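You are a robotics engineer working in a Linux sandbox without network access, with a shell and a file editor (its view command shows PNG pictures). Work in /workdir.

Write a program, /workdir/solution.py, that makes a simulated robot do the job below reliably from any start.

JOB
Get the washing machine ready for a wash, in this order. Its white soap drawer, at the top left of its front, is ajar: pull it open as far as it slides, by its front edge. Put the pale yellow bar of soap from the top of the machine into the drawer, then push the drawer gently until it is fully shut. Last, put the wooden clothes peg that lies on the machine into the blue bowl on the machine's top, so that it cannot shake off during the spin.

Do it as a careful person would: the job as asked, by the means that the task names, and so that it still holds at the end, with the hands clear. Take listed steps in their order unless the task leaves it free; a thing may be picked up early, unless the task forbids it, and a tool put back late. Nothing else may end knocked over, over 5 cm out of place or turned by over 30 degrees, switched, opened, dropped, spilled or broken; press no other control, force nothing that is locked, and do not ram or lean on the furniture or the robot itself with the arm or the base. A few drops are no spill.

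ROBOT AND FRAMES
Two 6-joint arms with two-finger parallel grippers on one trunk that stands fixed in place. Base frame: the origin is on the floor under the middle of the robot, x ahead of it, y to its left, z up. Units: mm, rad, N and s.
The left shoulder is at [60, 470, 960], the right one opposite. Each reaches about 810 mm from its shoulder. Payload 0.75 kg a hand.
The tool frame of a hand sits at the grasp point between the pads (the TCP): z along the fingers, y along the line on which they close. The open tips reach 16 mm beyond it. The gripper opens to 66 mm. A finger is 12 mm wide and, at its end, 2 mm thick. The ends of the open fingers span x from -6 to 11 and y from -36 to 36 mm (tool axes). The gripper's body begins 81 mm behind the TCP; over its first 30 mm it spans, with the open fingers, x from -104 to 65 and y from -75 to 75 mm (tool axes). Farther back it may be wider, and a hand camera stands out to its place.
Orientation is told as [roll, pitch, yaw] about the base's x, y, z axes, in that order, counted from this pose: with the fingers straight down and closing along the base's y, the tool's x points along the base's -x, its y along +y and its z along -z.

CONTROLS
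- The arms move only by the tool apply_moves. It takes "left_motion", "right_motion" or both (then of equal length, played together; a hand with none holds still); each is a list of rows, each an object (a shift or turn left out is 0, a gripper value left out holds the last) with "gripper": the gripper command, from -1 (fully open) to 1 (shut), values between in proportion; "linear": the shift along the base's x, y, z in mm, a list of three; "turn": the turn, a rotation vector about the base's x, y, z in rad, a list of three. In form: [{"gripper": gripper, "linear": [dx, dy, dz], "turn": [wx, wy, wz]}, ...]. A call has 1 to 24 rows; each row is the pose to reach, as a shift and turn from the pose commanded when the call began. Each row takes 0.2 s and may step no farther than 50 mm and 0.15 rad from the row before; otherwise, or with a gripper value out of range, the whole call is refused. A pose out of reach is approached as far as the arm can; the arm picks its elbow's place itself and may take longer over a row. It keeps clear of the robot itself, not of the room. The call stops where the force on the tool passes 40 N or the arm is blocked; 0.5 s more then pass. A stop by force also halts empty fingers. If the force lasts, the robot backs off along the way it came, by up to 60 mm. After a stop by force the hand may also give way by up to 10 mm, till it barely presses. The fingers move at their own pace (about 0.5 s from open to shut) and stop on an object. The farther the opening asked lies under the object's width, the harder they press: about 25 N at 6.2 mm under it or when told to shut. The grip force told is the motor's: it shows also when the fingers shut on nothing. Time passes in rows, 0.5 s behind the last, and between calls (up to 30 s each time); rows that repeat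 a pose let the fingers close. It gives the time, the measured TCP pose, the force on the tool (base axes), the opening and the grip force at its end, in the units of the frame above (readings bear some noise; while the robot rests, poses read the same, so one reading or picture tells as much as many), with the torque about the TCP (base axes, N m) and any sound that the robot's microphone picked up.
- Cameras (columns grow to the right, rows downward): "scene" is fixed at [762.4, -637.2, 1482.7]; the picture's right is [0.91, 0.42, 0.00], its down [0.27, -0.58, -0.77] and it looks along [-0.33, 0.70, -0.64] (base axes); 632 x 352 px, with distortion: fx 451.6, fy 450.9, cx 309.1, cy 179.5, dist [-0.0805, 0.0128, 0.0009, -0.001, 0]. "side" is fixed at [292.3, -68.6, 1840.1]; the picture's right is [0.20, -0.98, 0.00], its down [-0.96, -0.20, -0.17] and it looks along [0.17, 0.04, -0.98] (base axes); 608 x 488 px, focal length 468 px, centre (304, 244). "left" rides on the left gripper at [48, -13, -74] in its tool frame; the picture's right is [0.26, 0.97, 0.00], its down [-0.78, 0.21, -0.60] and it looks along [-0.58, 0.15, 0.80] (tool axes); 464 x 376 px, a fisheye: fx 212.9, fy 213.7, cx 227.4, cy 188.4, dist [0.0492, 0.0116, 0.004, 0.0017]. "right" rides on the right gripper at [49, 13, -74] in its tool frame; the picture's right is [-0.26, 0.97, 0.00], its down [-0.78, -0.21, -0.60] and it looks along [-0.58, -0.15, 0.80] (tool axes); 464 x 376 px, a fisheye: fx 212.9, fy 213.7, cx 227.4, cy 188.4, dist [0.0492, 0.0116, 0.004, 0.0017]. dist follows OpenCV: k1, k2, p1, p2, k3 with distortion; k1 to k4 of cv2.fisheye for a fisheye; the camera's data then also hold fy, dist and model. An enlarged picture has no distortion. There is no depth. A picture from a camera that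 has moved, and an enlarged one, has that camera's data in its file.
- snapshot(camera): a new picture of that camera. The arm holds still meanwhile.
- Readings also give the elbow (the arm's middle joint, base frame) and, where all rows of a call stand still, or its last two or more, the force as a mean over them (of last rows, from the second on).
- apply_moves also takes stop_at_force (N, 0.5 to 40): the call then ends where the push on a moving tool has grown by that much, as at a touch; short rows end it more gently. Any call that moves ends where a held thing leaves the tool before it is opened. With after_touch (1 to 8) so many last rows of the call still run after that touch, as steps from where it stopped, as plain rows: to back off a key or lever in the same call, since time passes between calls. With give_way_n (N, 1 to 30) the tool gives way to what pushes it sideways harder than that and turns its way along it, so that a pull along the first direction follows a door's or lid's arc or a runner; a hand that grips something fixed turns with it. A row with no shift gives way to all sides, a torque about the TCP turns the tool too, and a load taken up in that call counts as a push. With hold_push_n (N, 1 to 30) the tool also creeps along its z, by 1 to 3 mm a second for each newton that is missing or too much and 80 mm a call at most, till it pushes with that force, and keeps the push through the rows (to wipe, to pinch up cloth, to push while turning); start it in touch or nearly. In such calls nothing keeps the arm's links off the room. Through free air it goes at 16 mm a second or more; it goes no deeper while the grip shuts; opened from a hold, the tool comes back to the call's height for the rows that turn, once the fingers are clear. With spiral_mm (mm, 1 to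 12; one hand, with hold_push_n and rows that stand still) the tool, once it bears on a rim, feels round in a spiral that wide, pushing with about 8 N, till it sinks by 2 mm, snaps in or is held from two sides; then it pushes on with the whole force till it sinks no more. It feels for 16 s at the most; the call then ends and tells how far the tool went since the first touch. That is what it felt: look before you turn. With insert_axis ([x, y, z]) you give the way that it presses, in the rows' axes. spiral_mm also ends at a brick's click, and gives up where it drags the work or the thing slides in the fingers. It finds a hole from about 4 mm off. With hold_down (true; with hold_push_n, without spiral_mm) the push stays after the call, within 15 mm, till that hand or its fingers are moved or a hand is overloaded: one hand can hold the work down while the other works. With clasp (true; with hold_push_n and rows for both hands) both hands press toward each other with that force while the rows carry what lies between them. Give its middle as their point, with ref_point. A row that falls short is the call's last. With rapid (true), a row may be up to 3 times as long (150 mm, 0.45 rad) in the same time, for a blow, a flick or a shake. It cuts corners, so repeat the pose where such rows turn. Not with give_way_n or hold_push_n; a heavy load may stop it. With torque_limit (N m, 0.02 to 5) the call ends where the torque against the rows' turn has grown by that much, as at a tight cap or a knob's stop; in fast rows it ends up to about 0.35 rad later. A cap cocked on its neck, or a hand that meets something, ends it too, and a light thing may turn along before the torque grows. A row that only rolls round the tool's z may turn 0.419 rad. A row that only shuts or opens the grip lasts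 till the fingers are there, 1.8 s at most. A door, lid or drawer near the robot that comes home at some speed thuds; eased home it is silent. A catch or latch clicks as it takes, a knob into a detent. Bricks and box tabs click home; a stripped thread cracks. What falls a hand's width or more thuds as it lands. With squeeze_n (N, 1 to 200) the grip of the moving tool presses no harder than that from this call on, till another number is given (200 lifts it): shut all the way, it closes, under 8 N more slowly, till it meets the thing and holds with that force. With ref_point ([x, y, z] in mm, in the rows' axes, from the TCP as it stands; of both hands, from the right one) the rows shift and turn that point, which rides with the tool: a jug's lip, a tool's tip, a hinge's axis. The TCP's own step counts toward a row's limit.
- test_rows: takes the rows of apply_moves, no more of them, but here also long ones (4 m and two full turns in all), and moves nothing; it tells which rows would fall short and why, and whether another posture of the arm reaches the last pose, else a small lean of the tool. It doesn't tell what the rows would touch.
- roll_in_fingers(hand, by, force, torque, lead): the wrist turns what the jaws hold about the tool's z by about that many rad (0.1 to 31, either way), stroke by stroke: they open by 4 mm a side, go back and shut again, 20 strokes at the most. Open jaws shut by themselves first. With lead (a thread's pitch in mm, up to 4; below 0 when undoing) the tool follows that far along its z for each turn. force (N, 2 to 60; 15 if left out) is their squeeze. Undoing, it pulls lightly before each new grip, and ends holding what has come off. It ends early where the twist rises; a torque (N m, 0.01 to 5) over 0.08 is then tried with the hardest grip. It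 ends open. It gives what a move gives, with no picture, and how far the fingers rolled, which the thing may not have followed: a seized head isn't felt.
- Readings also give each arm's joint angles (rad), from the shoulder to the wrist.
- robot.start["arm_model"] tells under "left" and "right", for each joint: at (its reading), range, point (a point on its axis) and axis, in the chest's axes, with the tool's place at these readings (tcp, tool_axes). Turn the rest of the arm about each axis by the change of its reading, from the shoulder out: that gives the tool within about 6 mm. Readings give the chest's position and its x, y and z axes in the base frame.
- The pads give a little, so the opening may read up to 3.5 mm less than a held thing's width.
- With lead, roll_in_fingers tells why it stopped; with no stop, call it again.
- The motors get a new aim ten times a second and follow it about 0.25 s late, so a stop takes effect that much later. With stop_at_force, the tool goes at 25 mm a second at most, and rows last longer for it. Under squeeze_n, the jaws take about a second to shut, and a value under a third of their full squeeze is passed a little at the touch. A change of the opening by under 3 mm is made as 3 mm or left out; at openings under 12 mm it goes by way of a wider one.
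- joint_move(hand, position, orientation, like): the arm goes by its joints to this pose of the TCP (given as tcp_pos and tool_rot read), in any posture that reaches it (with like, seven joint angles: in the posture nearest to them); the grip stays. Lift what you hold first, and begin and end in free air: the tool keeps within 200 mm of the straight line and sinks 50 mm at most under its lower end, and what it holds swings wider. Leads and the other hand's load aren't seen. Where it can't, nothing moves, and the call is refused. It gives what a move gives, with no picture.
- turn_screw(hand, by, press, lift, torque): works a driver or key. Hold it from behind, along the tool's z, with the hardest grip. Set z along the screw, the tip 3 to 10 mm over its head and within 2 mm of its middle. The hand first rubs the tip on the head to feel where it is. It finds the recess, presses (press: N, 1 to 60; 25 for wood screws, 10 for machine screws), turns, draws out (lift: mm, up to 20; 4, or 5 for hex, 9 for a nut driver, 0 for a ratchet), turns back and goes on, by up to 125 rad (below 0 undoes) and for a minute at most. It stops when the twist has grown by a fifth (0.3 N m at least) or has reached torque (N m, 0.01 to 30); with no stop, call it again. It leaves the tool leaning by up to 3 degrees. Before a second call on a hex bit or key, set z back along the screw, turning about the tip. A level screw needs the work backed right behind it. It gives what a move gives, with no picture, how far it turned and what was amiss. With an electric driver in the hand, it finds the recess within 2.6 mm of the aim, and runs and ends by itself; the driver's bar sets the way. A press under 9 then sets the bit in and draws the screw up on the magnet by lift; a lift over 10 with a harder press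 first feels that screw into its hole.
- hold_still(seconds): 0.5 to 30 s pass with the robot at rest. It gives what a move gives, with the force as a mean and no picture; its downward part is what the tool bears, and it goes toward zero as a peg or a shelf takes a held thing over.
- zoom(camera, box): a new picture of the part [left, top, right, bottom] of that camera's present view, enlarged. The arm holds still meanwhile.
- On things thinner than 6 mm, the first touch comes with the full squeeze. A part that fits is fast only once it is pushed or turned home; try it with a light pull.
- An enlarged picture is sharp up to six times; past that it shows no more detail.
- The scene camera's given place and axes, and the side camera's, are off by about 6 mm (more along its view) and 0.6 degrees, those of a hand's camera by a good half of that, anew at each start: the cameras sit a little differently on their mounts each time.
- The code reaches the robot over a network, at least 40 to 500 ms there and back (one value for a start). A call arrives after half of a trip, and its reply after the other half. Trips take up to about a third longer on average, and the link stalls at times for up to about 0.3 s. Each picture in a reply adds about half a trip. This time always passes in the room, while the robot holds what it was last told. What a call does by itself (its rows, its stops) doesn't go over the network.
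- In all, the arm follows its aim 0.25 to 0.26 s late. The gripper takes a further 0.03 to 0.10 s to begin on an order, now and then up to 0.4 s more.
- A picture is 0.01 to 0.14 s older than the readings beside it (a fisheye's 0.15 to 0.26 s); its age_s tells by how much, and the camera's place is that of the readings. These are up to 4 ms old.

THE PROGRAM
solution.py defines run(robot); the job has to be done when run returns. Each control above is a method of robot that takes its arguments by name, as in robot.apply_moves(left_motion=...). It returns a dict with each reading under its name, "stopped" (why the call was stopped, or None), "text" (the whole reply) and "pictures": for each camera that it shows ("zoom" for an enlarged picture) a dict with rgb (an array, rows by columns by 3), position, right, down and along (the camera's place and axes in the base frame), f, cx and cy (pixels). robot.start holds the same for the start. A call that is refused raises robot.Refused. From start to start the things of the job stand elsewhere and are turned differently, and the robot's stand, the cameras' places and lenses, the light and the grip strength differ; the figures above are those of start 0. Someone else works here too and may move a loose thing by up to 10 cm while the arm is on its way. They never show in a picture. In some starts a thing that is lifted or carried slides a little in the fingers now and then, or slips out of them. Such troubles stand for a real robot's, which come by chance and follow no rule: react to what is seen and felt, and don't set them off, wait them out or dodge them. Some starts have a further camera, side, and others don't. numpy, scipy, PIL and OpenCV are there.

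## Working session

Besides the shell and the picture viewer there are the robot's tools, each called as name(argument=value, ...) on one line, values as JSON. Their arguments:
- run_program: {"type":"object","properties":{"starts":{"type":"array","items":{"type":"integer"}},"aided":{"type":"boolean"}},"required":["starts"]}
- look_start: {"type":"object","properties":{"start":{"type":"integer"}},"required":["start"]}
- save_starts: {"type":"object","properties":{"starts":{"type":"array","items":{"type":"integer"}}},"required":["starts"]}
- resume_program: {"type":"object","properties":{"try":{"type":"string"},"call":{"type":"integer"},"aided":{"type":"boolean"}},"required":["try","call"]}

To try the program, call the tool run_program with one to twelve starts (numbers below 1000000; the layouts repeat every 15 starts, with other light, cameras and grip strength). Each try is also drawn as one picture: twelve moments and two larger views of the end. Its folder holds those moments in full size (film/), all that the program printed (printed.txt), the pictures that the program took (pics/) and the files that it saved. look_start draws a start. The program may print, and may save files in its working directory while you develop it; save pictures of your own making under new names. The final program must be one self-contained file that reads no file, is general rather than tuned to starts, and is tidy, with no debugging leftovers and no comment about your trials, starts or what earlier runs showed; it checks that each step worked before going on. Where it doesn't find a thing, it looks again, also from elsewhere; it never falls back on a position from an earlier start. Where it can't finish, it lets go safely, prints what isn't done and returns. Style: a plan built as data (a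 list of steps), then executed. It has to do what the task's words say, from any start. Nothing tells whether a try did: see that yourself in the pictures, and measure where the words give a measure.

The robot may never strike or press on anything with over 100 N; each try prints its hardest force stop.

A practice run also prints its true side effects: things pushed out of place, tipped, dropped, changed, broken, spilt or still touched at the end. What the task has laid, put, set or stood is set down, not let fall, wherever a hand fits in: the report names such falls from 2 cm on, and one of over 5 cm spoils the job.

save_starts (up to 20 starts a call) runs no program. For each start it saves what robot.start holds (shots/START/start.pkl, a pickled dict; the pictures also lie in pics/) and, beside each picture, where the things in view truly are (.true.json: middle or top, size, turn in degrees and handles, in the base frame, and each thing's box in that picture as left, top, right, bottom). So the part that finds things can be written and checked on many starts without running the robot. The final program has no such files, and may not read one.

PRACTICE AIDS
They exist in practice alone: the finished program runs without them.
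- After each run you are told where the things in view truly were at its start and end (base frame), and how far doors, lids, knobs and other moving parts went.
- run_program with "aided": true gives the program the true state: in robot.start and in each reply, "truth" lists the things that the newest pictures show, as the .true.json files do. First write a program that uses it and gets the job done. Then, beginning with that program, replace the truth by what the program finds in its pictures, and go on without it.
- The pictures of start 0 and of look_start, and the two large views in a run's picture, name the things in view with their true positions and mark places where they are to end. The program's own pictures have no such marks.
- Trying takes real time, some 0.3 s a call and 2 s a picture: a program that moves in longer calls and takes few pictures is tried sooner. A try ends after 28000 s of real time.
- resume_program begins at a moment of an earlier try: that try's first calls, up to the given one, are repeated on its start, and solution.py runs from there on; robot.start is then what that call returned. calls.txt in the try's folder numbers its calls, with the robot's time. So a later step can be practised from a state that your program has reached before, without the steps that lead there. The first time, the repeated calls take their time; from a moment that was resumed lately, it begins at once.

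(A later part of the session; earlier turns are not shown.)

```bash
cd /workdir; ls; cat build.sh; wc -l src/*; cat src/a_head.py src/b_arm.py
```

```text
ba1.py
body.py
build.sh
cal.py
corr.pkl
dev_survey.py
dv
geo.py
kin.py
lay.py
mont.py
o1.txt
o2.txt
pics
runs
shots
solution.py
src
start0
summ.py
t1.py
t2.py
t3.py
t4.py
t5.py
t6.py
tp.py
trk.py
view
xlib.py
#!/bin/sh
# build.sh dev|final
cd /workdir
if [ "$1" = final ]; then cat src/[a-y]_*.py > solution.py; else cat src/[a-z]_*.py > solution.py; fi
python3 -c "import solution" && wc -l solution.py
  107 src/a_head.py
   99 src/b_arm.py
  232 src/c_view.py
  187 src/d_find.py
  166 src/e_world.py
  247 src/f_plan.py
  137 src/g_move.py
  274 src/h_job.py
   69 src/z_dev.py
 1518 total
"""Get a washing machine ready: open the soap drawer, put the soap in, shut it, put the peg in the bowl.

Work is planned in the machine's frame: its origin lies on the floor under the front left corner of
the top, x points into the machine, y to the left and z up. Poses are 4 x 4 matrices, lengths are mm.
"""
from collections import namedtuple
from copy import copy
from itertools import product

import cv2
import numpy as np
from scipy.ndimage import map_coordinates
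from scipy.spatial.transform import Rotation

# ---------------------------------------------------------------- shapes

Box = namedtuple("Box", "low high rounding slides")
TOP, WIDTH, DEPTH = 850.0, 595.0, 580.0
TRAVEL = 200.0
SLAB = Box((0, -WIDTH, 825), (DEPTH, 0, TOP), 4, False)
PANEL = Box((-2, -213, 727), (16.5, -2.5, 821), 4, True)
LIP = Box((-27.5, -167.5, 740), (-1, -47.5, 762), 1, True)
TRAY = Box((16.5, -197.5, 735), (230, -24, 812), 0, True)
BODY = Box((16, 1 - WIDTH, 10), (DEPTH, -1, 825), 3, False)
FASCIA = Box((0, 1 - WIDTH, 727), (20, -215, 822), 0, False)
DIAL = Box((-15, -320, 750), (5, -265, 802), 0, False)
PORTHOLE = Box((-40, -520, 200), (16, -75, 660), 0, False)
TRAY_FLOOR = 739.0
SOAP_BAY = (-110.3, -26.3)
SOAP = (70.0, 50.0, 35.0)
PEG = (72.0, 12.0, 10.0)
BOWL_RADIUS, BOWL_HEIGHT = 70.0, 53.0
IRON_HEIGHT = 155.0

# Straight edges of a finger in the tool frame, y counted from its tip: start, end, outward direction.
FINGER_EDGES = (((-2.8, 0.4, 11.5), (-22.6, 5.8, -45), (-1, 0, 0)),
                ((1.5, 0, 16), (5.7, 0, 16), (0, 0, 1)),
                ((9.5, 4.4, 11), (17, 18.9, -25), (1, 0.3, 0)))
TIP = np.array([3.6, 0, 16])
WIDEST = 66.0


class Trouble(Exception):
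    """A step cannot go on as planned."""


# ---------------------------------------------------------------- poses

def pose(rotation=np.eye(3), position=(0, 0, 0)):
    rotation, position = np.asarray(rotation, float), np.asarray(position, float)
    out = np.zeros(np.broadcast_shapes(rotation.shape[:-2], position.shape[:-1]) + (4, 4))
    out[..., :3, :3], out[..., :3, 3], out[..., 3, 3] = rotation, position, 1
    return out


def shift(x=0, y=0, z=0):
    return pose(position=np.stack(np.broadcast_arrays(x, y, z), -1))


def spin(axis, angle):
    """Turn(s) about the axis "x", "y" or "z"."""
    i, j = {"x": (1, 2), "y": (2, 0), "z": (0, 1)}[axis]
    out = np.tile(np.eye(4), np.shape(angle) + (1, 1))
    out[..., i, i] = out[..., j, j] = np.cos(angle)
    out[..., j, i], out[..., i, j] = np.sin(angle), -np.sin(angle)
    return out


def twist(vector):
    """The pose made of a shift and a rotation vector."""
    return pose(Rotation.from_rotvec(vector[3:6]).as_matrix(), vector[:3])


def inverse(frame):
    back = frame[..., :3, :3].swapaxes(-1, -2)
    return pose(back, -(back @ frame[..., :3, 3:])[..., 0])


def carry(frame, points):
    """Points given in a frame, as seen from outside it."""
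    return np.atleast_2d(points) @ frame[..., :3, :3].swapaxes(-1, -2) + frame[..., None, :3, 3]


def turn_between(start, end):
    return Rotation.from_matrix(end[:3, :3] @ start[:3, :3].T).as_rotvec()


def length(vectors):
    return np.linalg.norm(vectors, axis=-1)


def unit(vectors):
    return vectors / (length(vectors)[..., None] + 1e-9)


def combinations(*values):
    """One flat array for each argument, together covering all their combinations."""
    return [grid.ravel() for grid in np.meshgrid(*values, indexing="ij")]


def corners(low, high):
    return np.array(list(product(*zip(low, high))), float)


DOWN = pose(np.diag([-1.0, 1.0, -1.0]))


# ---------------------------------------------------------------- arms

HANDS = ("left", "right")
SHOULDERS = {"left": np.array([60, 470, 960.0]), "right": np.array([60, -470, 960.0])}
UPPER_ARM, FOREARM, HAND = (60, 0, 300), 300, 200
LONGEST = 597.0
TABLE = ((-230, -600, 770), (172, 600, 835))


def links(hand, joints):
    """Base-frame poses of the elbow, the wrist and the tool."""
    q = np.moveaxis(joints, -1, 0)
    elbow = shift(*SHOULDERS[hand]) @ spin("z", q[0]) @ spin("y", q[1]) @ shift(*UPPER_ARM)
    wrist = elbow @ spin("y", q[2]) @ shift(z=FOREARM)
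    return elbow, wrist, wrist @ spin("z", q[3]) @ spin("y", q[4]) @ spin("z", q[5]) @ shift(z=HAND)


def forward(hand, joints):
    return links(hand, joints)[2]


def solve(hand, tool, longest=LONGEST):
    """Joint angles for tool poses (the nearest, where out of reach) and the wrist's distance from the shoulder."""
    wrist = tool[..., :3, 3] - HAND * tool[..., :3, 2] - SHOULDERS[hand]
    upper, offset = length(UPPER_ARM), np.arctan2(UPPER_ARM[0], UPPER_ARM[2])
    span = np.clip(length(wrist), 50, longest)
    bend = np.arccos((span ** 2 - upper ** 2 - FOREARM ** 2) / (2 * upper * FOREARM))
    heading = np.arctan2(wrist[..., 1], wrist[..., 0])
    pitch = (np.arctan2(length(wrist[..., :2]), wrist[..., 2])
             - np.arctan2(FOREARM * np.sin(bend), upper + FOREARM * np.cos(bend)))
    rest = spin("y", -pitch - bend) @ spin("z", -heading) @ tool
    joints = [heading, pitch - offset, bend + offset, np.arctan2(rest[..., 1, 2], rest[..., 0, 2]),
              np.arccos(np.clip(rest[..., 2, 2], -1, 1)), np.arctan2(rest[..., 2, 1], -rest[..., 2, 0])]
    return np.stack(joints, -1), length(wrist)


def play(hand, joints):
    """How far the joints rest from their command after turning forth and after turning back."""
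    out = (length((links(hand, joints)[1][:3, 3] - SHOULDERS[hand])[:2]) - 450) / 100
    return (np.array([-2.7, 7 + 1.9 * out, -4.5, -2, -0.5, -3]) / 1000,
            np.array([2.7, 46.5 + 8 * out, 12, 2, 8, 3]) / 1000)


class Arm:
    """Drives one arm along joint paths, taking up the play of its joints."""

    def __init__(self, robot, hand):
        self.robot, self.hand = robot, hand
        self.read(robot.start)
        self.aim = self.joints
        self.command = self.joints - np.mean(play(hand, self.joints), 0)
        self.clicked = False

    def read(self, reply):
        turn = Rotation.from_euler("xyz", reply[self.hand + "_tool_rot"]).as_matrix()
        self.joints = solve(self.hand, pose(turn, reply[self.hand + "_tcp_pos"]) @ DOWN, 605)[0]
        self.opening = reply[self.hand + "_opening"]

    def send(self, rows):
        reply = self.robot.apply_moves(**{self.hand + "_motion": rows})
        self.read(reply)
        self.clicked |= any(line.startswith("heard") and "click" in line for line in reply["text"].splitlines())
        return reply["stopped"]

    def grip(self, opening):
        self.send([{"gripper": float(np.clip(1 - 2 * opening / WIDEST, -1, 1))}] * 2)

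    def commands_for(self, path):
        """Joint commands, one a row, under which the joints follow the path."""
        commands = [self.command]
        for joints in path:
            forth, back = play(self.hand, joints)
            wanted = joints - np.where(joints > self.aim, forth, back)
            needless = (abs(joints - self.aim) < 0.002) & (abs(wanted - commands[-1]) > 0.004)
            wanted, self.aim = np.where(needless, commands[-1], wanted), np.where(needless, self.aim, joints)
            before, after = forward(self.hand, np.array([commands[-1], wanted]))
            rows = int(max(length(after[:3, 3] - before[:3, 3]) / 42, length(turn_between(before, after)) / 0.13)) + 1
            commands += list(np.linspace(commands[-1], wanted, rows + 1)[1:])
        return commands[1:] + commands[-1:]

    def follow(self, path, touching=False):
        """Run along a path; returns why the robot stopped, or None."""
        commands = self.commands_for(path)
        for first in range(0, len(commands), 24):
            part = np.array(commands[first:first + 24])
            start = forward(self.hand, self.command)
            stopped = self.send([{"linear": (row[:3, 3] - start[:3, 3]).tolist(), "turn": turn_between(start, row).tolist()}
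                                 for row in forward(self.hand, part)])
            self.command = part[-1]
            if stopped:
                self.aim = self.joints
                self.command = self.joints - ("measured" not in stopped) * np.mean(play(self.hand, self.joints), 0)
                return stopped
        if not touching:
            self.command = self.command + 0.8 * (self.joints - self.aim)
            self.aim = self.joints
        return None
```

```bash
cd /workdir; cat src/c_view.py src/d_find.py
```

```text
# ---------------------------------------------------------------- pictures

def sample(image, pixels):
    return map_coordinates(image, [pixels[..., 1], pixels[..., 0]], order=1, mode="nearest")


def picture_pose(picture):
    left, _, right = np.linalg.svd(np.array([picture[axis] for axis in ("right", "down", "along")], float).T)
    return pose(left @ right, picture["position"])


class View:
    """A picture, the pose of its camera and a mask of the pixels that show the robot or nothing."""

    def __init__(self, picture, frame):
        self.frame = frame
        self.rgb = picture["rgb"].astype(np.float32)
        self.model, self.dist = picture.get("model"), picture.get("dist")
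        self.focal = np.array([picture["f"], picture.get("fy", picture["f"])], float)
        self.centre = np.array([picture["cx"], picture["cy"]], float)
        self.blind = np.ones(self.rgb.shape[:2], np.uint8)
        self.blind[2:-2, 2:-2] = 0
        if self.model == "fisheye":
            rows, columns = np.indices(self.blind.shape)
            self.blind[np.hypot(columns - self.centre[0], rows - self.centre[1]) > 1.16 * self.focal[0]] = 1

    @property
    def eye(self):
        return self.frame[:3, 3]

    def project(self, points):
        """Pixels of points; those out of the lens's range land far outside the picture."""
        x, y, z = np.moveaxis((points - self.eye) @ self.frame[:3, :3], -1, 0)
        radius = np.hypot(x, y) + 1e-9
        angle = np.arctan2(radius, z)
        if self.model == "fisheye":
            capped = np.minimum(angle, 1.4)
            gain = angle * np.polyval([*self.dist[::-1], 1], capped ** 2)
        else:
            gain = np.tan(np.minimum(angle, 1.4))
            if self.model:
                gain *= np.polyval([self.dist[4], self.dist[1], self.dist[0], 1], np.minimum(gain, 1) ** 2)
        return np.stack([x, y], -1) * (gain / radius)[..., None] * self.focal + self.centre

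    def on_plane(self, pixels, height):
        """Where the rays through these pixels meet a level plane."""
        flat = (np.atleast_2d(pixels) - self.centre) / self.focal
        angles = np.linspace(0, 1.35, 200)
        rays = np.stack([np.sin(angles), 0 * angles, np.cos(angles)], 1)
        radii = (self.project(carry(self.frame, rays))[:, 0] - self.centre[0]) / self.focal[0]
        angle = np.interp(length(flat), radii, angles)
        rays = np.c_[unit(flat) * np.sin(angle)[:, None], np.cos(angle)] @ self.frame[:3, :3].T
        return self.eye + rays * ((height - self.eye[2]) / np.minimum(rays[:, 2], -1e-3))[:, None]

    def cover(self, points, margin=0):
        """Mask of the pixels that a convex body with these corners covers."""
        mask = np.zeros_like(self.blind)
        hull = cv2.convexHull(np.round(self.project(points) * 8).astype(np.int32))
        cv2.fillConvexPoly(mask, hull, 1, shift=3)
        if margin:
            cv2.polylines(mask, [hull], True, 1, 2 * margin, shift=3)
        return mask

    def hide_balls(self, centres, radii):
        for pixel, distance, radius in zip(self.project(centres), length(centres - self.eye), radii):
            if abs(pixel).max() < 2000:
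                cv2.circle(self.blind, tuple(map(int, pixel)), int(1.15 * self.focal[0] * radius / distance), 1, -1)

    def sees(self, points):
        return sample(self.blind, self.project(points)) == 0

    def normals(self, points, tangents, outward):
        """Pixels of edge points, the edge's outward normals there, and pixels per mm along them."""
        pixels = self.project(points)
        along = unit(self.project(points + 0.2 * tangents) - pixels)
        normals = along[..., ::-1] * (1, -1)
        scale = ((self.project(points + 0.2 * outward) - pixels) * normals).sum(-1) / 0.2
        return pixels, normals * np.sign(scale)[..., None], abs(scale)

    def colours(self):
        """Red, green and blue as shares of the colour of the machine's white top."""
        x, y = combinations(np.arange(10, 400, 12), -np.arange(10, WIDTH, 12))
        points = np.stack([x, y, np.full(x.shape, TOP)], 1)
        pixels = np.round(self.project(points[self.sees(points)])).astype(int)
        seen = self.rgb[pixels[:, 1], pixels[:, 0]] if len(pixels) > 30 else self.rgb[self.blind == 0]
        white = np.median(seen[seen.min(1) >= np.percentile(seen.min(1), 50)], 0)
        return np.moveaxis(cv2.GaussianBlur(self.rgb / np.maximum(white, 20), (0, 0), 0.7), -1, 0)


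# found and slides have one entry for each visible point of the outline; seen is their share of all its points.
Fit = namedtuple("Fit", "frame change covariance found slides seen")


def find_edges(view, image, pixels, normals, reach, contrast):
    """Offsets along the normals to where the image falls most steeply, and a weight for each."""
    window = 2 * int(np.clip(reach // 4, 1, 6))
    steps = np.arange(-reach - window / 2, reach + window / 2 + 0.1, 0.5)
    lines = pixels[:, None] + steps[:, None] * normals[:, None]
    sums = np.pad(np.cumsum(sample(image, lines), 1), ((0, 0), (1, 0)))
    blind = np.pad(np.cumsum(sample(view.blind, lines), 1), ((0, 0), (1, 0)))
    at = np.arange(window, len(steps) - window)
    fall = (sums[:, at] - sums[:, at - window] - sums[:, at + window + 1] + sums[:, at + 1]) / window
    fall[blind[:, at + window + 1] > blind[:, at - window]] = 0
    best = (fall * np.exp(-0.5 * (steps[at] / reach) ** 2)).argmax(1)
    inner = np.clip(best, 1, len(at) - 2)
    before, peak, after = (fall[np.arange(len(best)), inner + i] for i in (-1, 0, 1))
    offsets = steps[at][inner] + np.clip(0.25 * (before - after) / np.minimum(before - 2 * peak + after, -1e-6), -0.5, 0.5)
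    good = (best == inner) & (peak > contrast) & (before > 0) & (after > 0)
    return offsets, good * np.minimum(peak / (3 * contrast), 1)


def align(view, image, outline, frame, pivot, covariance, reaches, contrast):
    """Move a body from its expected pose until its outline lies on the edges of a bright area in the image.

    outline(eye, slide) gives edge points, tangents, outward normals and which points slide, in the body's frame.
    The covariance is that of the expected pose: shift and turn in the pivot's axes, then the slide.
    """
    change, prior = np.zeros(7), np.linalg.inv(covariance)
    for reach in reaches:
        placed = pivot @ twist(change) @ inverse(pivot) @ frame
        points, tangents, outward, slides = outline(carry(inverse(placed), view.eye)[0], change[6])
        points, turn = carry(placed, points), placed[:3, :3].T
        pixels, normals, scale = view.normals(points, tangents @ turn, outward @ turn)
        offsets, weights = find_edges(view, image, pixels, normals, reach, contrast)
        push = outward @ turn @ pivot[:3, :3]
        lever = carry(inverse(pivot), points) - change[:3]
        slopes = np.c_[push, np.cross(lever, push), -outward[:, 0] * slides] * scale[:, None]
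        step, tolerance = np.zeros(7), max(0.6, reach / 5)
        for _ in range(5):
            trust = weights / (1 + ((offsets - slopes @ step) / tolerance) ** 2) / (3 * tolerance) ** 2
            information = slopes.T @ (slopes * trust[:, None]) + prior
            step = np.linalg.solve(information, slopes.T @ (trust * offsets) - prior @ change)
        change += step
    found = (weights > 0) & (abs(offsets - slopes @ step) < np.maximum(1.3, scale))
    visible = np.all([sample(view.blind, pixels + side * normals) == 0 for side in (-2, 2)], 0)
    return Fit(pivot @ twist(change) @ inverse(pivot) @ frame, change, np.linalg.inv(information),
               found[visible], slides[visible] > 0, visible.mean() if len(visible) else 0)


def box_outline(low, high, rounding, eye, density=0.025):
    """Points, tangents and outward normals of a rounded box's silhouette."""
    low, high = np.add(low, rounding), np.subtract(high, rounding)
    parts = [np.zeros((0, 9))]
    for a, side_b, side_c in product(range(3), (-1, 1), (-1, 1)):
        b, c = (a + 1) % 3, (a + 2) % 3
        point, sides = np.zeros(3), np.zeros(3)
        sides[[b, c]] = side_b, side_c
        point[[b, c]] = np.where(sides > 0, high, low)[[b, c]]
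        facing = sides * (eye - point) > 0
        if facing[b] == facing[c]:
            continue
        tangent = np.eye(3)[a]
        normal = unit(np.cross(tangent, point - eye))
        normal *= np.sign(normal @ sides)
        point[a] = low[a] + 2
        while point[a] < high[a] - 1:
            parts.append(np.r_[point + rounding * normal, tangent, normal][None])
            point[a] += max(2, density * length(point - eye))
    return np.split(np.vstack(parts), 3, axis=1)


def slid(box, drawer):
    """Low and high corner of a part of the machine with the drawer so far open."""
    offset = (drawer * box.slides, 0, 0)
    return np.subtract(box.low, offset), np.subtract(box.high, offset)


def ray_hits(eye, targets, low, high):
    """How far along each ray from the eye a box begins; the target lies at 1."""
    rays = targets - eye
    rays[abs(rays) < 1e-9] = 1e-9
    a, b = (low - eye) / rays, (high - eye) / rays
    enter, leave = np.minimum(a, b).max(1), np.maximum(a, b).min(1)
    return np.where((leave > enter) & (leave > 0), enter, np.inf)


def machine_outline(eye, drawer):
    """The machine's edges that stand out against the room or against the drawer's shaded inside."""
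    boxes = (SLAB, PANEL, LIP, TRAY, BODY, FASCIA, DIAL, PORTHOLE)
    parts = []
    for own, box in enumerate(boxes[:5]):
        points, tangents, outward = box_outline(*slid(box, drawer), box.rounding, eye, 0.1 if box is BODY else 0.025)
        beyond = points + outward * 0.012 * length(points - eye)[:, None]
        behind, before = (np.array([ray_hits(eye, targets, *slid(other, drawer)) for other in boxes])
                          for targets in (beyond, points - 0.3 * outward))
        behind[own] = before[own] = np.inf
        distance = behind.min(0)
        height = eye[2] + (beyond[:, 2] - eye[2]) * np.minimum(distance, 100)
        shaded = (behind.argmin(0) == boxes.index(TRAY)) & (height > TRAY.high[2] - 0.1) & (distance > 1)
        keep = (before.min(0) > 1) & (np.isinf(distance) | shaded) & (points[:, 0] < DEPTH - 20)
        if box is BODY:
            keep &= abs(tangents[:, 2]) > 0.5
        moves = box.slides & (box is not TRAY)
        parts.append(np.c_[points, tangents, outward, np.full(len(points), moves)][keep])
    parts = np.vstack(parts)
    return parts[:, :3], parts[:, 3:6], parts[:, 6:9], parts[:, 9]


def finger_slices(opening):
    """Convex pieces that make up the two fingers, as corner points in the tool frame."""
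    # Back from the tip: z, far and near x, inner and outer y.
    sections = ((16, -1.2, 8.5, 0, 2.3), (-10, -10.5, 14, 2.4, 13), (-35, -19, 19, 4.8, 23),
                (-46, -23, 32, 5.8, 25), (-60, -28, 32, 7.2, 25), (-85, -28, 20, 7.2, 42))
    rings = [corners((far, inner, z), (near, outer, z))[::2] + (0, opening / 2, 0)
             for z, far, near, inner, outer in sections]
    return [np.vstack([a + (b - a) * share for share in (0, 0.5, 1)]) * (1, side, 1)
            for side in (-1, 1) for a, b in zip(rings, rings[1:])]


def mount_error(view, red):
    """How far a hand's camera sits from its given place, from the outline of the open fingers.

    The view's frame is the camera's given pose in the tool frame.
    """
    edges = []
    for side, (start, end, outward) in product((-1, 1), FINGER_EDGES):
        start, end = (np.add(point, (0, WIDEST / 2, 0)) * (1, side, 1) for point in (start, end))
        for point in np.linspace(start, end, 3 + int(length(end - start) / 5)):
            edges.append([point, unit(end - start), np.multiply(outward, (1, side, 1))])
    points, tangents, outward = np.moveaxis(np.array(edges), 1, 0)
    normals = view.normals(points, tangents, outward)[1]
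    best = np.zeros(3)
    for step, span, gap in ((1.0, 10, 2.5), (0.25, 6, 1.0)):
        steps = step * np.arange(-span, span + 1)
        errors = best + np.stack(combinations(steps, steps, steps), 1)
        pixels = view.project(points - errors[:, None])
        outside, inside = sample(red, pixels + gap * normals), sample(red, pixels - gap * normals)
        scale = sample(red, pixels + 3 * normals) + sample(red, pixels - 3 * normals) + 10
        best = errors[np.clip((outside - inside) / scale, -0.2, 0.3 if gap > 1 else 1).sum(1).argmax()]
    return best


# ---------------------------------------------------------------- finding things

def guess_machine(views, count=4):
    """Likely x, y and yaw of the machine, best first: where a white box fits the views (in the base frame)."""
    x, y, yaw = combinations(np.arange(240, 700, 20), np.arange(-260, 500, 20), np.radians(np.arange(-60, 61, 5)))
    frames = shift(x, y) @ spin("z", yaw)
    up, front, left, right = np.array([(0, 0, 1), (-1, 0, 0), (0, 1, 0), (0, -1, 0)], float)
    edges = (((0, 0, TOP), (0, -WIDTH, TOP), up, front), ((0, 0, TOP), (450, 0, TOP), up, left),
             ((0, -WIDTH, TOP), (450, -WIDTH, TOP), up, right), ((0, 0, TOP), (16, 0, 300), front, left))
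    top = np.stack(combinations((40, 200, 400), -np.linspace(40, WIDTH - 40, 5), (TOP,)), 1)
    score = np.zeros(len(frames))
    for view in views:
        grey = view.rgb.min(2)
        white = np.clip((grey / np.percentile(grey[view.blind == 0], 97) - 0.35) / 0.3, 0, 1)
        eyes = carry(inverse(frames), view.eye)

        def whiteness(points):
            pixels = view.project(carry(frames, points))
            return np.where(sample(view.blind, pixels) > 0, np.nan, sample(white, pixels))

        score += 0.5 * np.nansum(whiteness(top) - 0.7, 1)
        for start, end, face, other in edges:
            points = np.linspace(start, end, 11)[1:-1]
            outward = unit(np.cross(np.subtract(end, start), points - eyes))
            outward *= np.sign(outward @ (face + other))[..., None]
            stands_out = ((eyes - points) @ face > 0) != ((eyes - points) @ other > 0)
            for gap in (10, 30):
                score += np.nansum(stands_out * (whiteness(points - gap * outward) - whiteness(points + gap * outward)), 1) / 2
    guesses = []
    for _ in range(count):
        best = score.argmax()
        guesses.append((x[best], y[best], yaw[best]))
        score[(np.hypot(x - x[best], y - y[best]) < 70) & (abs(yaw - yaw[best]) < 0.25)] = -np.inf
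    return guesses


def tints(view):
    """For each thing, an image that is near 1 on its colour and near 0 on white."""
    red, green, blue = view.colours()
    yellow = (2 * green - red - blue) / (green + 0.1)
    warm = (red - blue) / (red + 0.1)
    images = {"soap": np.minimum(yellow / 0.19, warm / 0.3),
              "peg": np.min([warm / 0.4, (red - green) / (red + 0.1) / 0.18, 2.2 - yellow / 0.07], 0),
              "bowl": (blue - np.maximum(red, green)) / (blue + 0.1) / 0.25,
              "iron": (np.minimum(green, blue) - red) / (green + 0.1) / 0.25}
    return {name: np.clip(image, 0, 1.5) for name, image in images.items()}


# A thing's frame lies at its middle, with x along its length and z up.
Thing = namedtuple("Thing", "name frame size")
# A place where a thing may lie: its height, its ranges of x and y, and how much the thing may tilt there.
Support = namedtuple("Support", "height x y tilt")
ON_TOP = Support(TOP, (0, 460), (-WIDTH, 0), 0.015)
SIZES = {"soap": (SOAP, (SOAP[0], SOAP[2], SOAP[1]), (SOAP[1], SOAP[2], SOAP[0])),
         "peg": (PEG,), "bowl": ((2 * BOWL_RADIUS, 2 * BOWL_RADIUS, BOWL_HEIGHT),)}
CHAMFER = {"soap": 5, "peg": 0}


def ring(radius, height, count):
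    angles = np.linspace(0, 2 * np.pi, count, endpoint=False)
    return np.stack([radius * np.cos(angles), radius * np.sin(angles), np.full(count, height)], 1)


def vertices(thing):
    """Corners of the soap or the peg in its own frame."""
    halves = np.divide(thing.size, 2) - 0.4 - CHAMFER[thing.name] * (1 - np.eye(3))
    return np.unique(np.vstack([corners(-half, half) for half in halves]), axis=0)


def hull_outline(points, eye):
    """Points, tangents and outward normals of a convex body's silhouette."""
    rays = points - eye
    axis = unit(rays.mean(0))
    across = unit(np.cross(axis, rays[0]))
    flat = rays @ np.transpose([across, np.cross(axis, across)]) / (rays @ axis)[:, None]
    loop = points[cv2.convexHull(flat.astype(np.float32), returnPoints=False).ravel()]
    parts = []
    for start, end in zip(loop, np.roll(loop, -1, 0)):
        normal, count = unit(np.cross(end - start, start - eye)), 1 + int(length(end - start) / 3)
        parts += [np.r_[start + (end - start) * (i + 0.5) / count, unit(end - start), normal * np.sign(normal @ start)]
                  for i in range(count)]
    return np.split(np.array(parts), 3, axis=1)


def thing_outline(thing):
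    """The outline function of a thing; for the bowl, the line where its white inside meets the blue rim."""
    def outline(eye, _):
        if thing.name == "bowl":
            points = ring(BOWL_RADIUS - 4.5, BOWL_HEIGHT / 2 - 2.5, 60)
            tangents = unit(np.cross((0, 0, 1), points))
            outward = unit(np.cross(tangents, points - eye))
            outward *= -np.sign((outward * points * (1, 1, 0)).sum(1))[:, None]
        else:
            points, tangents, outward = hull_outline(vertices(thing), eye)
        return points, tangents, outward, np.zeros(len(points))
    return outline


def probes(name, size):
    """Points that show the thing's colour from any side, and points around it that do not."""
    if name == "bowl":
        return ring(BOWL_RADIUS - 2, BOWL_HEIGHT / 2 - 2, 20), ring(BOWL_RADIUS - 22, BOWL_HEIGHT / 2 - 2, 8)
    if name == "peg":
        return (np.stack(combinations(np.linspace(-32, 32, 7), (-3.5, 3.5), (1,)), 1),
                np.stack(combinations(np.linspace(-28, 28, 4), (-19, 19), (0,)), 1))
    half = np.divide(size, 2)
    return (np.stack(combinations(*(np.array([-1, 0, 1]) * (reach - 4) for reach in half)), 1),
            np.stack(combinations((-half[0] - 30, half[0] + 30), (-half[1] - 30, half[1] + 30), (0,)), 1))


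def fill_fork(view, tint, peg):
    """The tint with the gap between the legs of this peg filled in."""
    near = view.cover(carry(peg.frame, corners((-52, -14, -5), (52, 14, 5))), 1)
    mask = ((tint > 0.45) & (near > 0) & (view.blind == 0)).astype(np.uint8)
    if mask.sum() < 150:
        return tint
    _, labels, stats, _ = cv2.connectedComponentsWithStats(mask)
    large = 1 + np.flatnonzero(stats[1:, cv2.CC_STAT_AREA] > 0.15 * mask.sum())
    if len(large):
        cv2.fillConvexPoly(mask, cv2.convexHull(np.argwhere(np.isin(labels, large))[:, ::-1].astype(np.int32)), 1)
    return cv2.GaussianBlur(mask.astype(np.float32), (0, 0), 0.8)


def fit_thing(view, tint, thing, pivot, spread, reach):
    """Refine a thing's pose on its edges; returns it and a mark from 0 to 1 for how well they were found."""
    pixels = np.clip(reach * view.focal[0] / length(thing.frame[:3, 3] - view.eye), 3, 30)
    reaches = [max(3, int(pixels * share)) for share in (1, 0.7, 0.5, 0.3, 0, 0)]
    fit = align(view, tint, thing_outline(thing), thing.frame, pivot, np.diag(np.square([*spread, 1])), reaches, 0.1)
    return thing._replace(frame=fit.frame), fit.found.mean() * min(0.55 + fit.seen / 2, 1) if fit.seen > 0.35 else 0


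def find_thing(view, name, size, supports):
    """The thing as it lies on one of the supports and a mark for the fit, which is 0 if it is not seen."""
    images, fits = tints(view), [(None, 0)]
    tint = others = images[name]
    if name == "peg":
        # Floor, furniture and shaded sides of things are brown, too: it has to lie on white.
        ground = view.cover(corners((1, 2 - WIDTH, TOP), (DEPTH, -2, TOP + 4)))
        for z, x, y, _ in supports[1:]:
            ground |= view.cover(corners(*zip(x, y, (z, z + 20))))
        view, others = copy(view), np.max(list(images.values()), 0)
        view.blind = view.blind | (cv2.erode(ground, np.ones((3, 3))) == 0)
    own, others = (np.where(view.blind > 0, 0.25, np.minimum(cv2.dilate(image, np.ones((2, 2))), 1)) for image in (tint, others))
    seeds = cv2.dilate(tint * (view.blind == 0), np.ones((7, 7)))
    yaws = np.zeros(1) if name == "bowl" else np.radians(np.arange(0, 180, 9))
    for support in supports:
        x, y = combinations(*(np.arange(low + 4, high - 3, 4) for low, high in (support.x, support.y)))
        centres = np.stack([x, y, np.full(x.shape, support.height + size[2] / 2)], 1)
        if name != "bowl":
            strength = sample(seeds, view.project(centres))
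            centres = centres[np.argsort(-strength)[:min(1500, (strength > 0.35).sum())]]
        if not len(centres):
            continue
        inside, around = (sample(image, view.project(centres[:, None, None] + carry(spin("z", yaws), points))).mean(-1)
                          for image, points in zip((own, others), probes(name, size)))
        score = inside - 0.8 * around
        for _ in range(3):
            place, turn = np.unravel_index(score.argmax(), score.shape)
            if score[place, turn] < 0.25:
                break
            guess = Thing(name, shift(*centres[place]) @ spin("z", yaws[turn]), size)
            spread = (8, 8, 2 + 20 * support.tilt, support.tilt, support.tilt, 0.25)
            fits.append(fit_thing(view, fill_fork(view, tint, guess) if name == "peg" else tint, guess,
                                  shift(*centres[place]), spread, 11))
            if fits[-1][1] > 0.85:
                break
            score[np.ix_(length(centres - centres[place]) < 25, np.cos(2 * (yaws - yaws[turn])) > 0.5)] = 0
    thing, quality = max(fits, key=lambda fit: fit[1])
    return thing, quality * (quality > 0.55)


def find_iron(view):
    """Low and high x, y of what a camera in front of the iron sees of it, or None."""
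    images = tints(view)
    mask = (images["iron"] > 0.5) & (images["bowl"] < 0.5 * images["iron"]) & (view.blind == 0)
    mask = mask & view.cover(corners((0, -WIDTH, TOP), (DEPTH, 0, TOP + 60)))
    mask = cv2.morphologyEx(mask, cv2.MORPH_OPEN, np.ones((3, 3)))
    _, labels, stats, _ = cv2.connectedComponentsWithStats(mask)
    large = 1 + np.flatnonzero(stats[1:, cv2.CC_STAT_AREA] > max(60, 0.2 * mask.sum()))
    if not len(large):
        return None
    points = view.on_plane(np.argwhere(np.isin(labels, large))[:, ::-1], TOP + 12)[:, :2]
    front = np.percentile(points[:, 0], 0.5)
    left, right = np.percentile(points[points[:, 0] < front + 110, 1], (99.5, 0.5))
    return np.array([(front, right), (front + 120, left)]) if view.eye[0] < front - 100 else None
```

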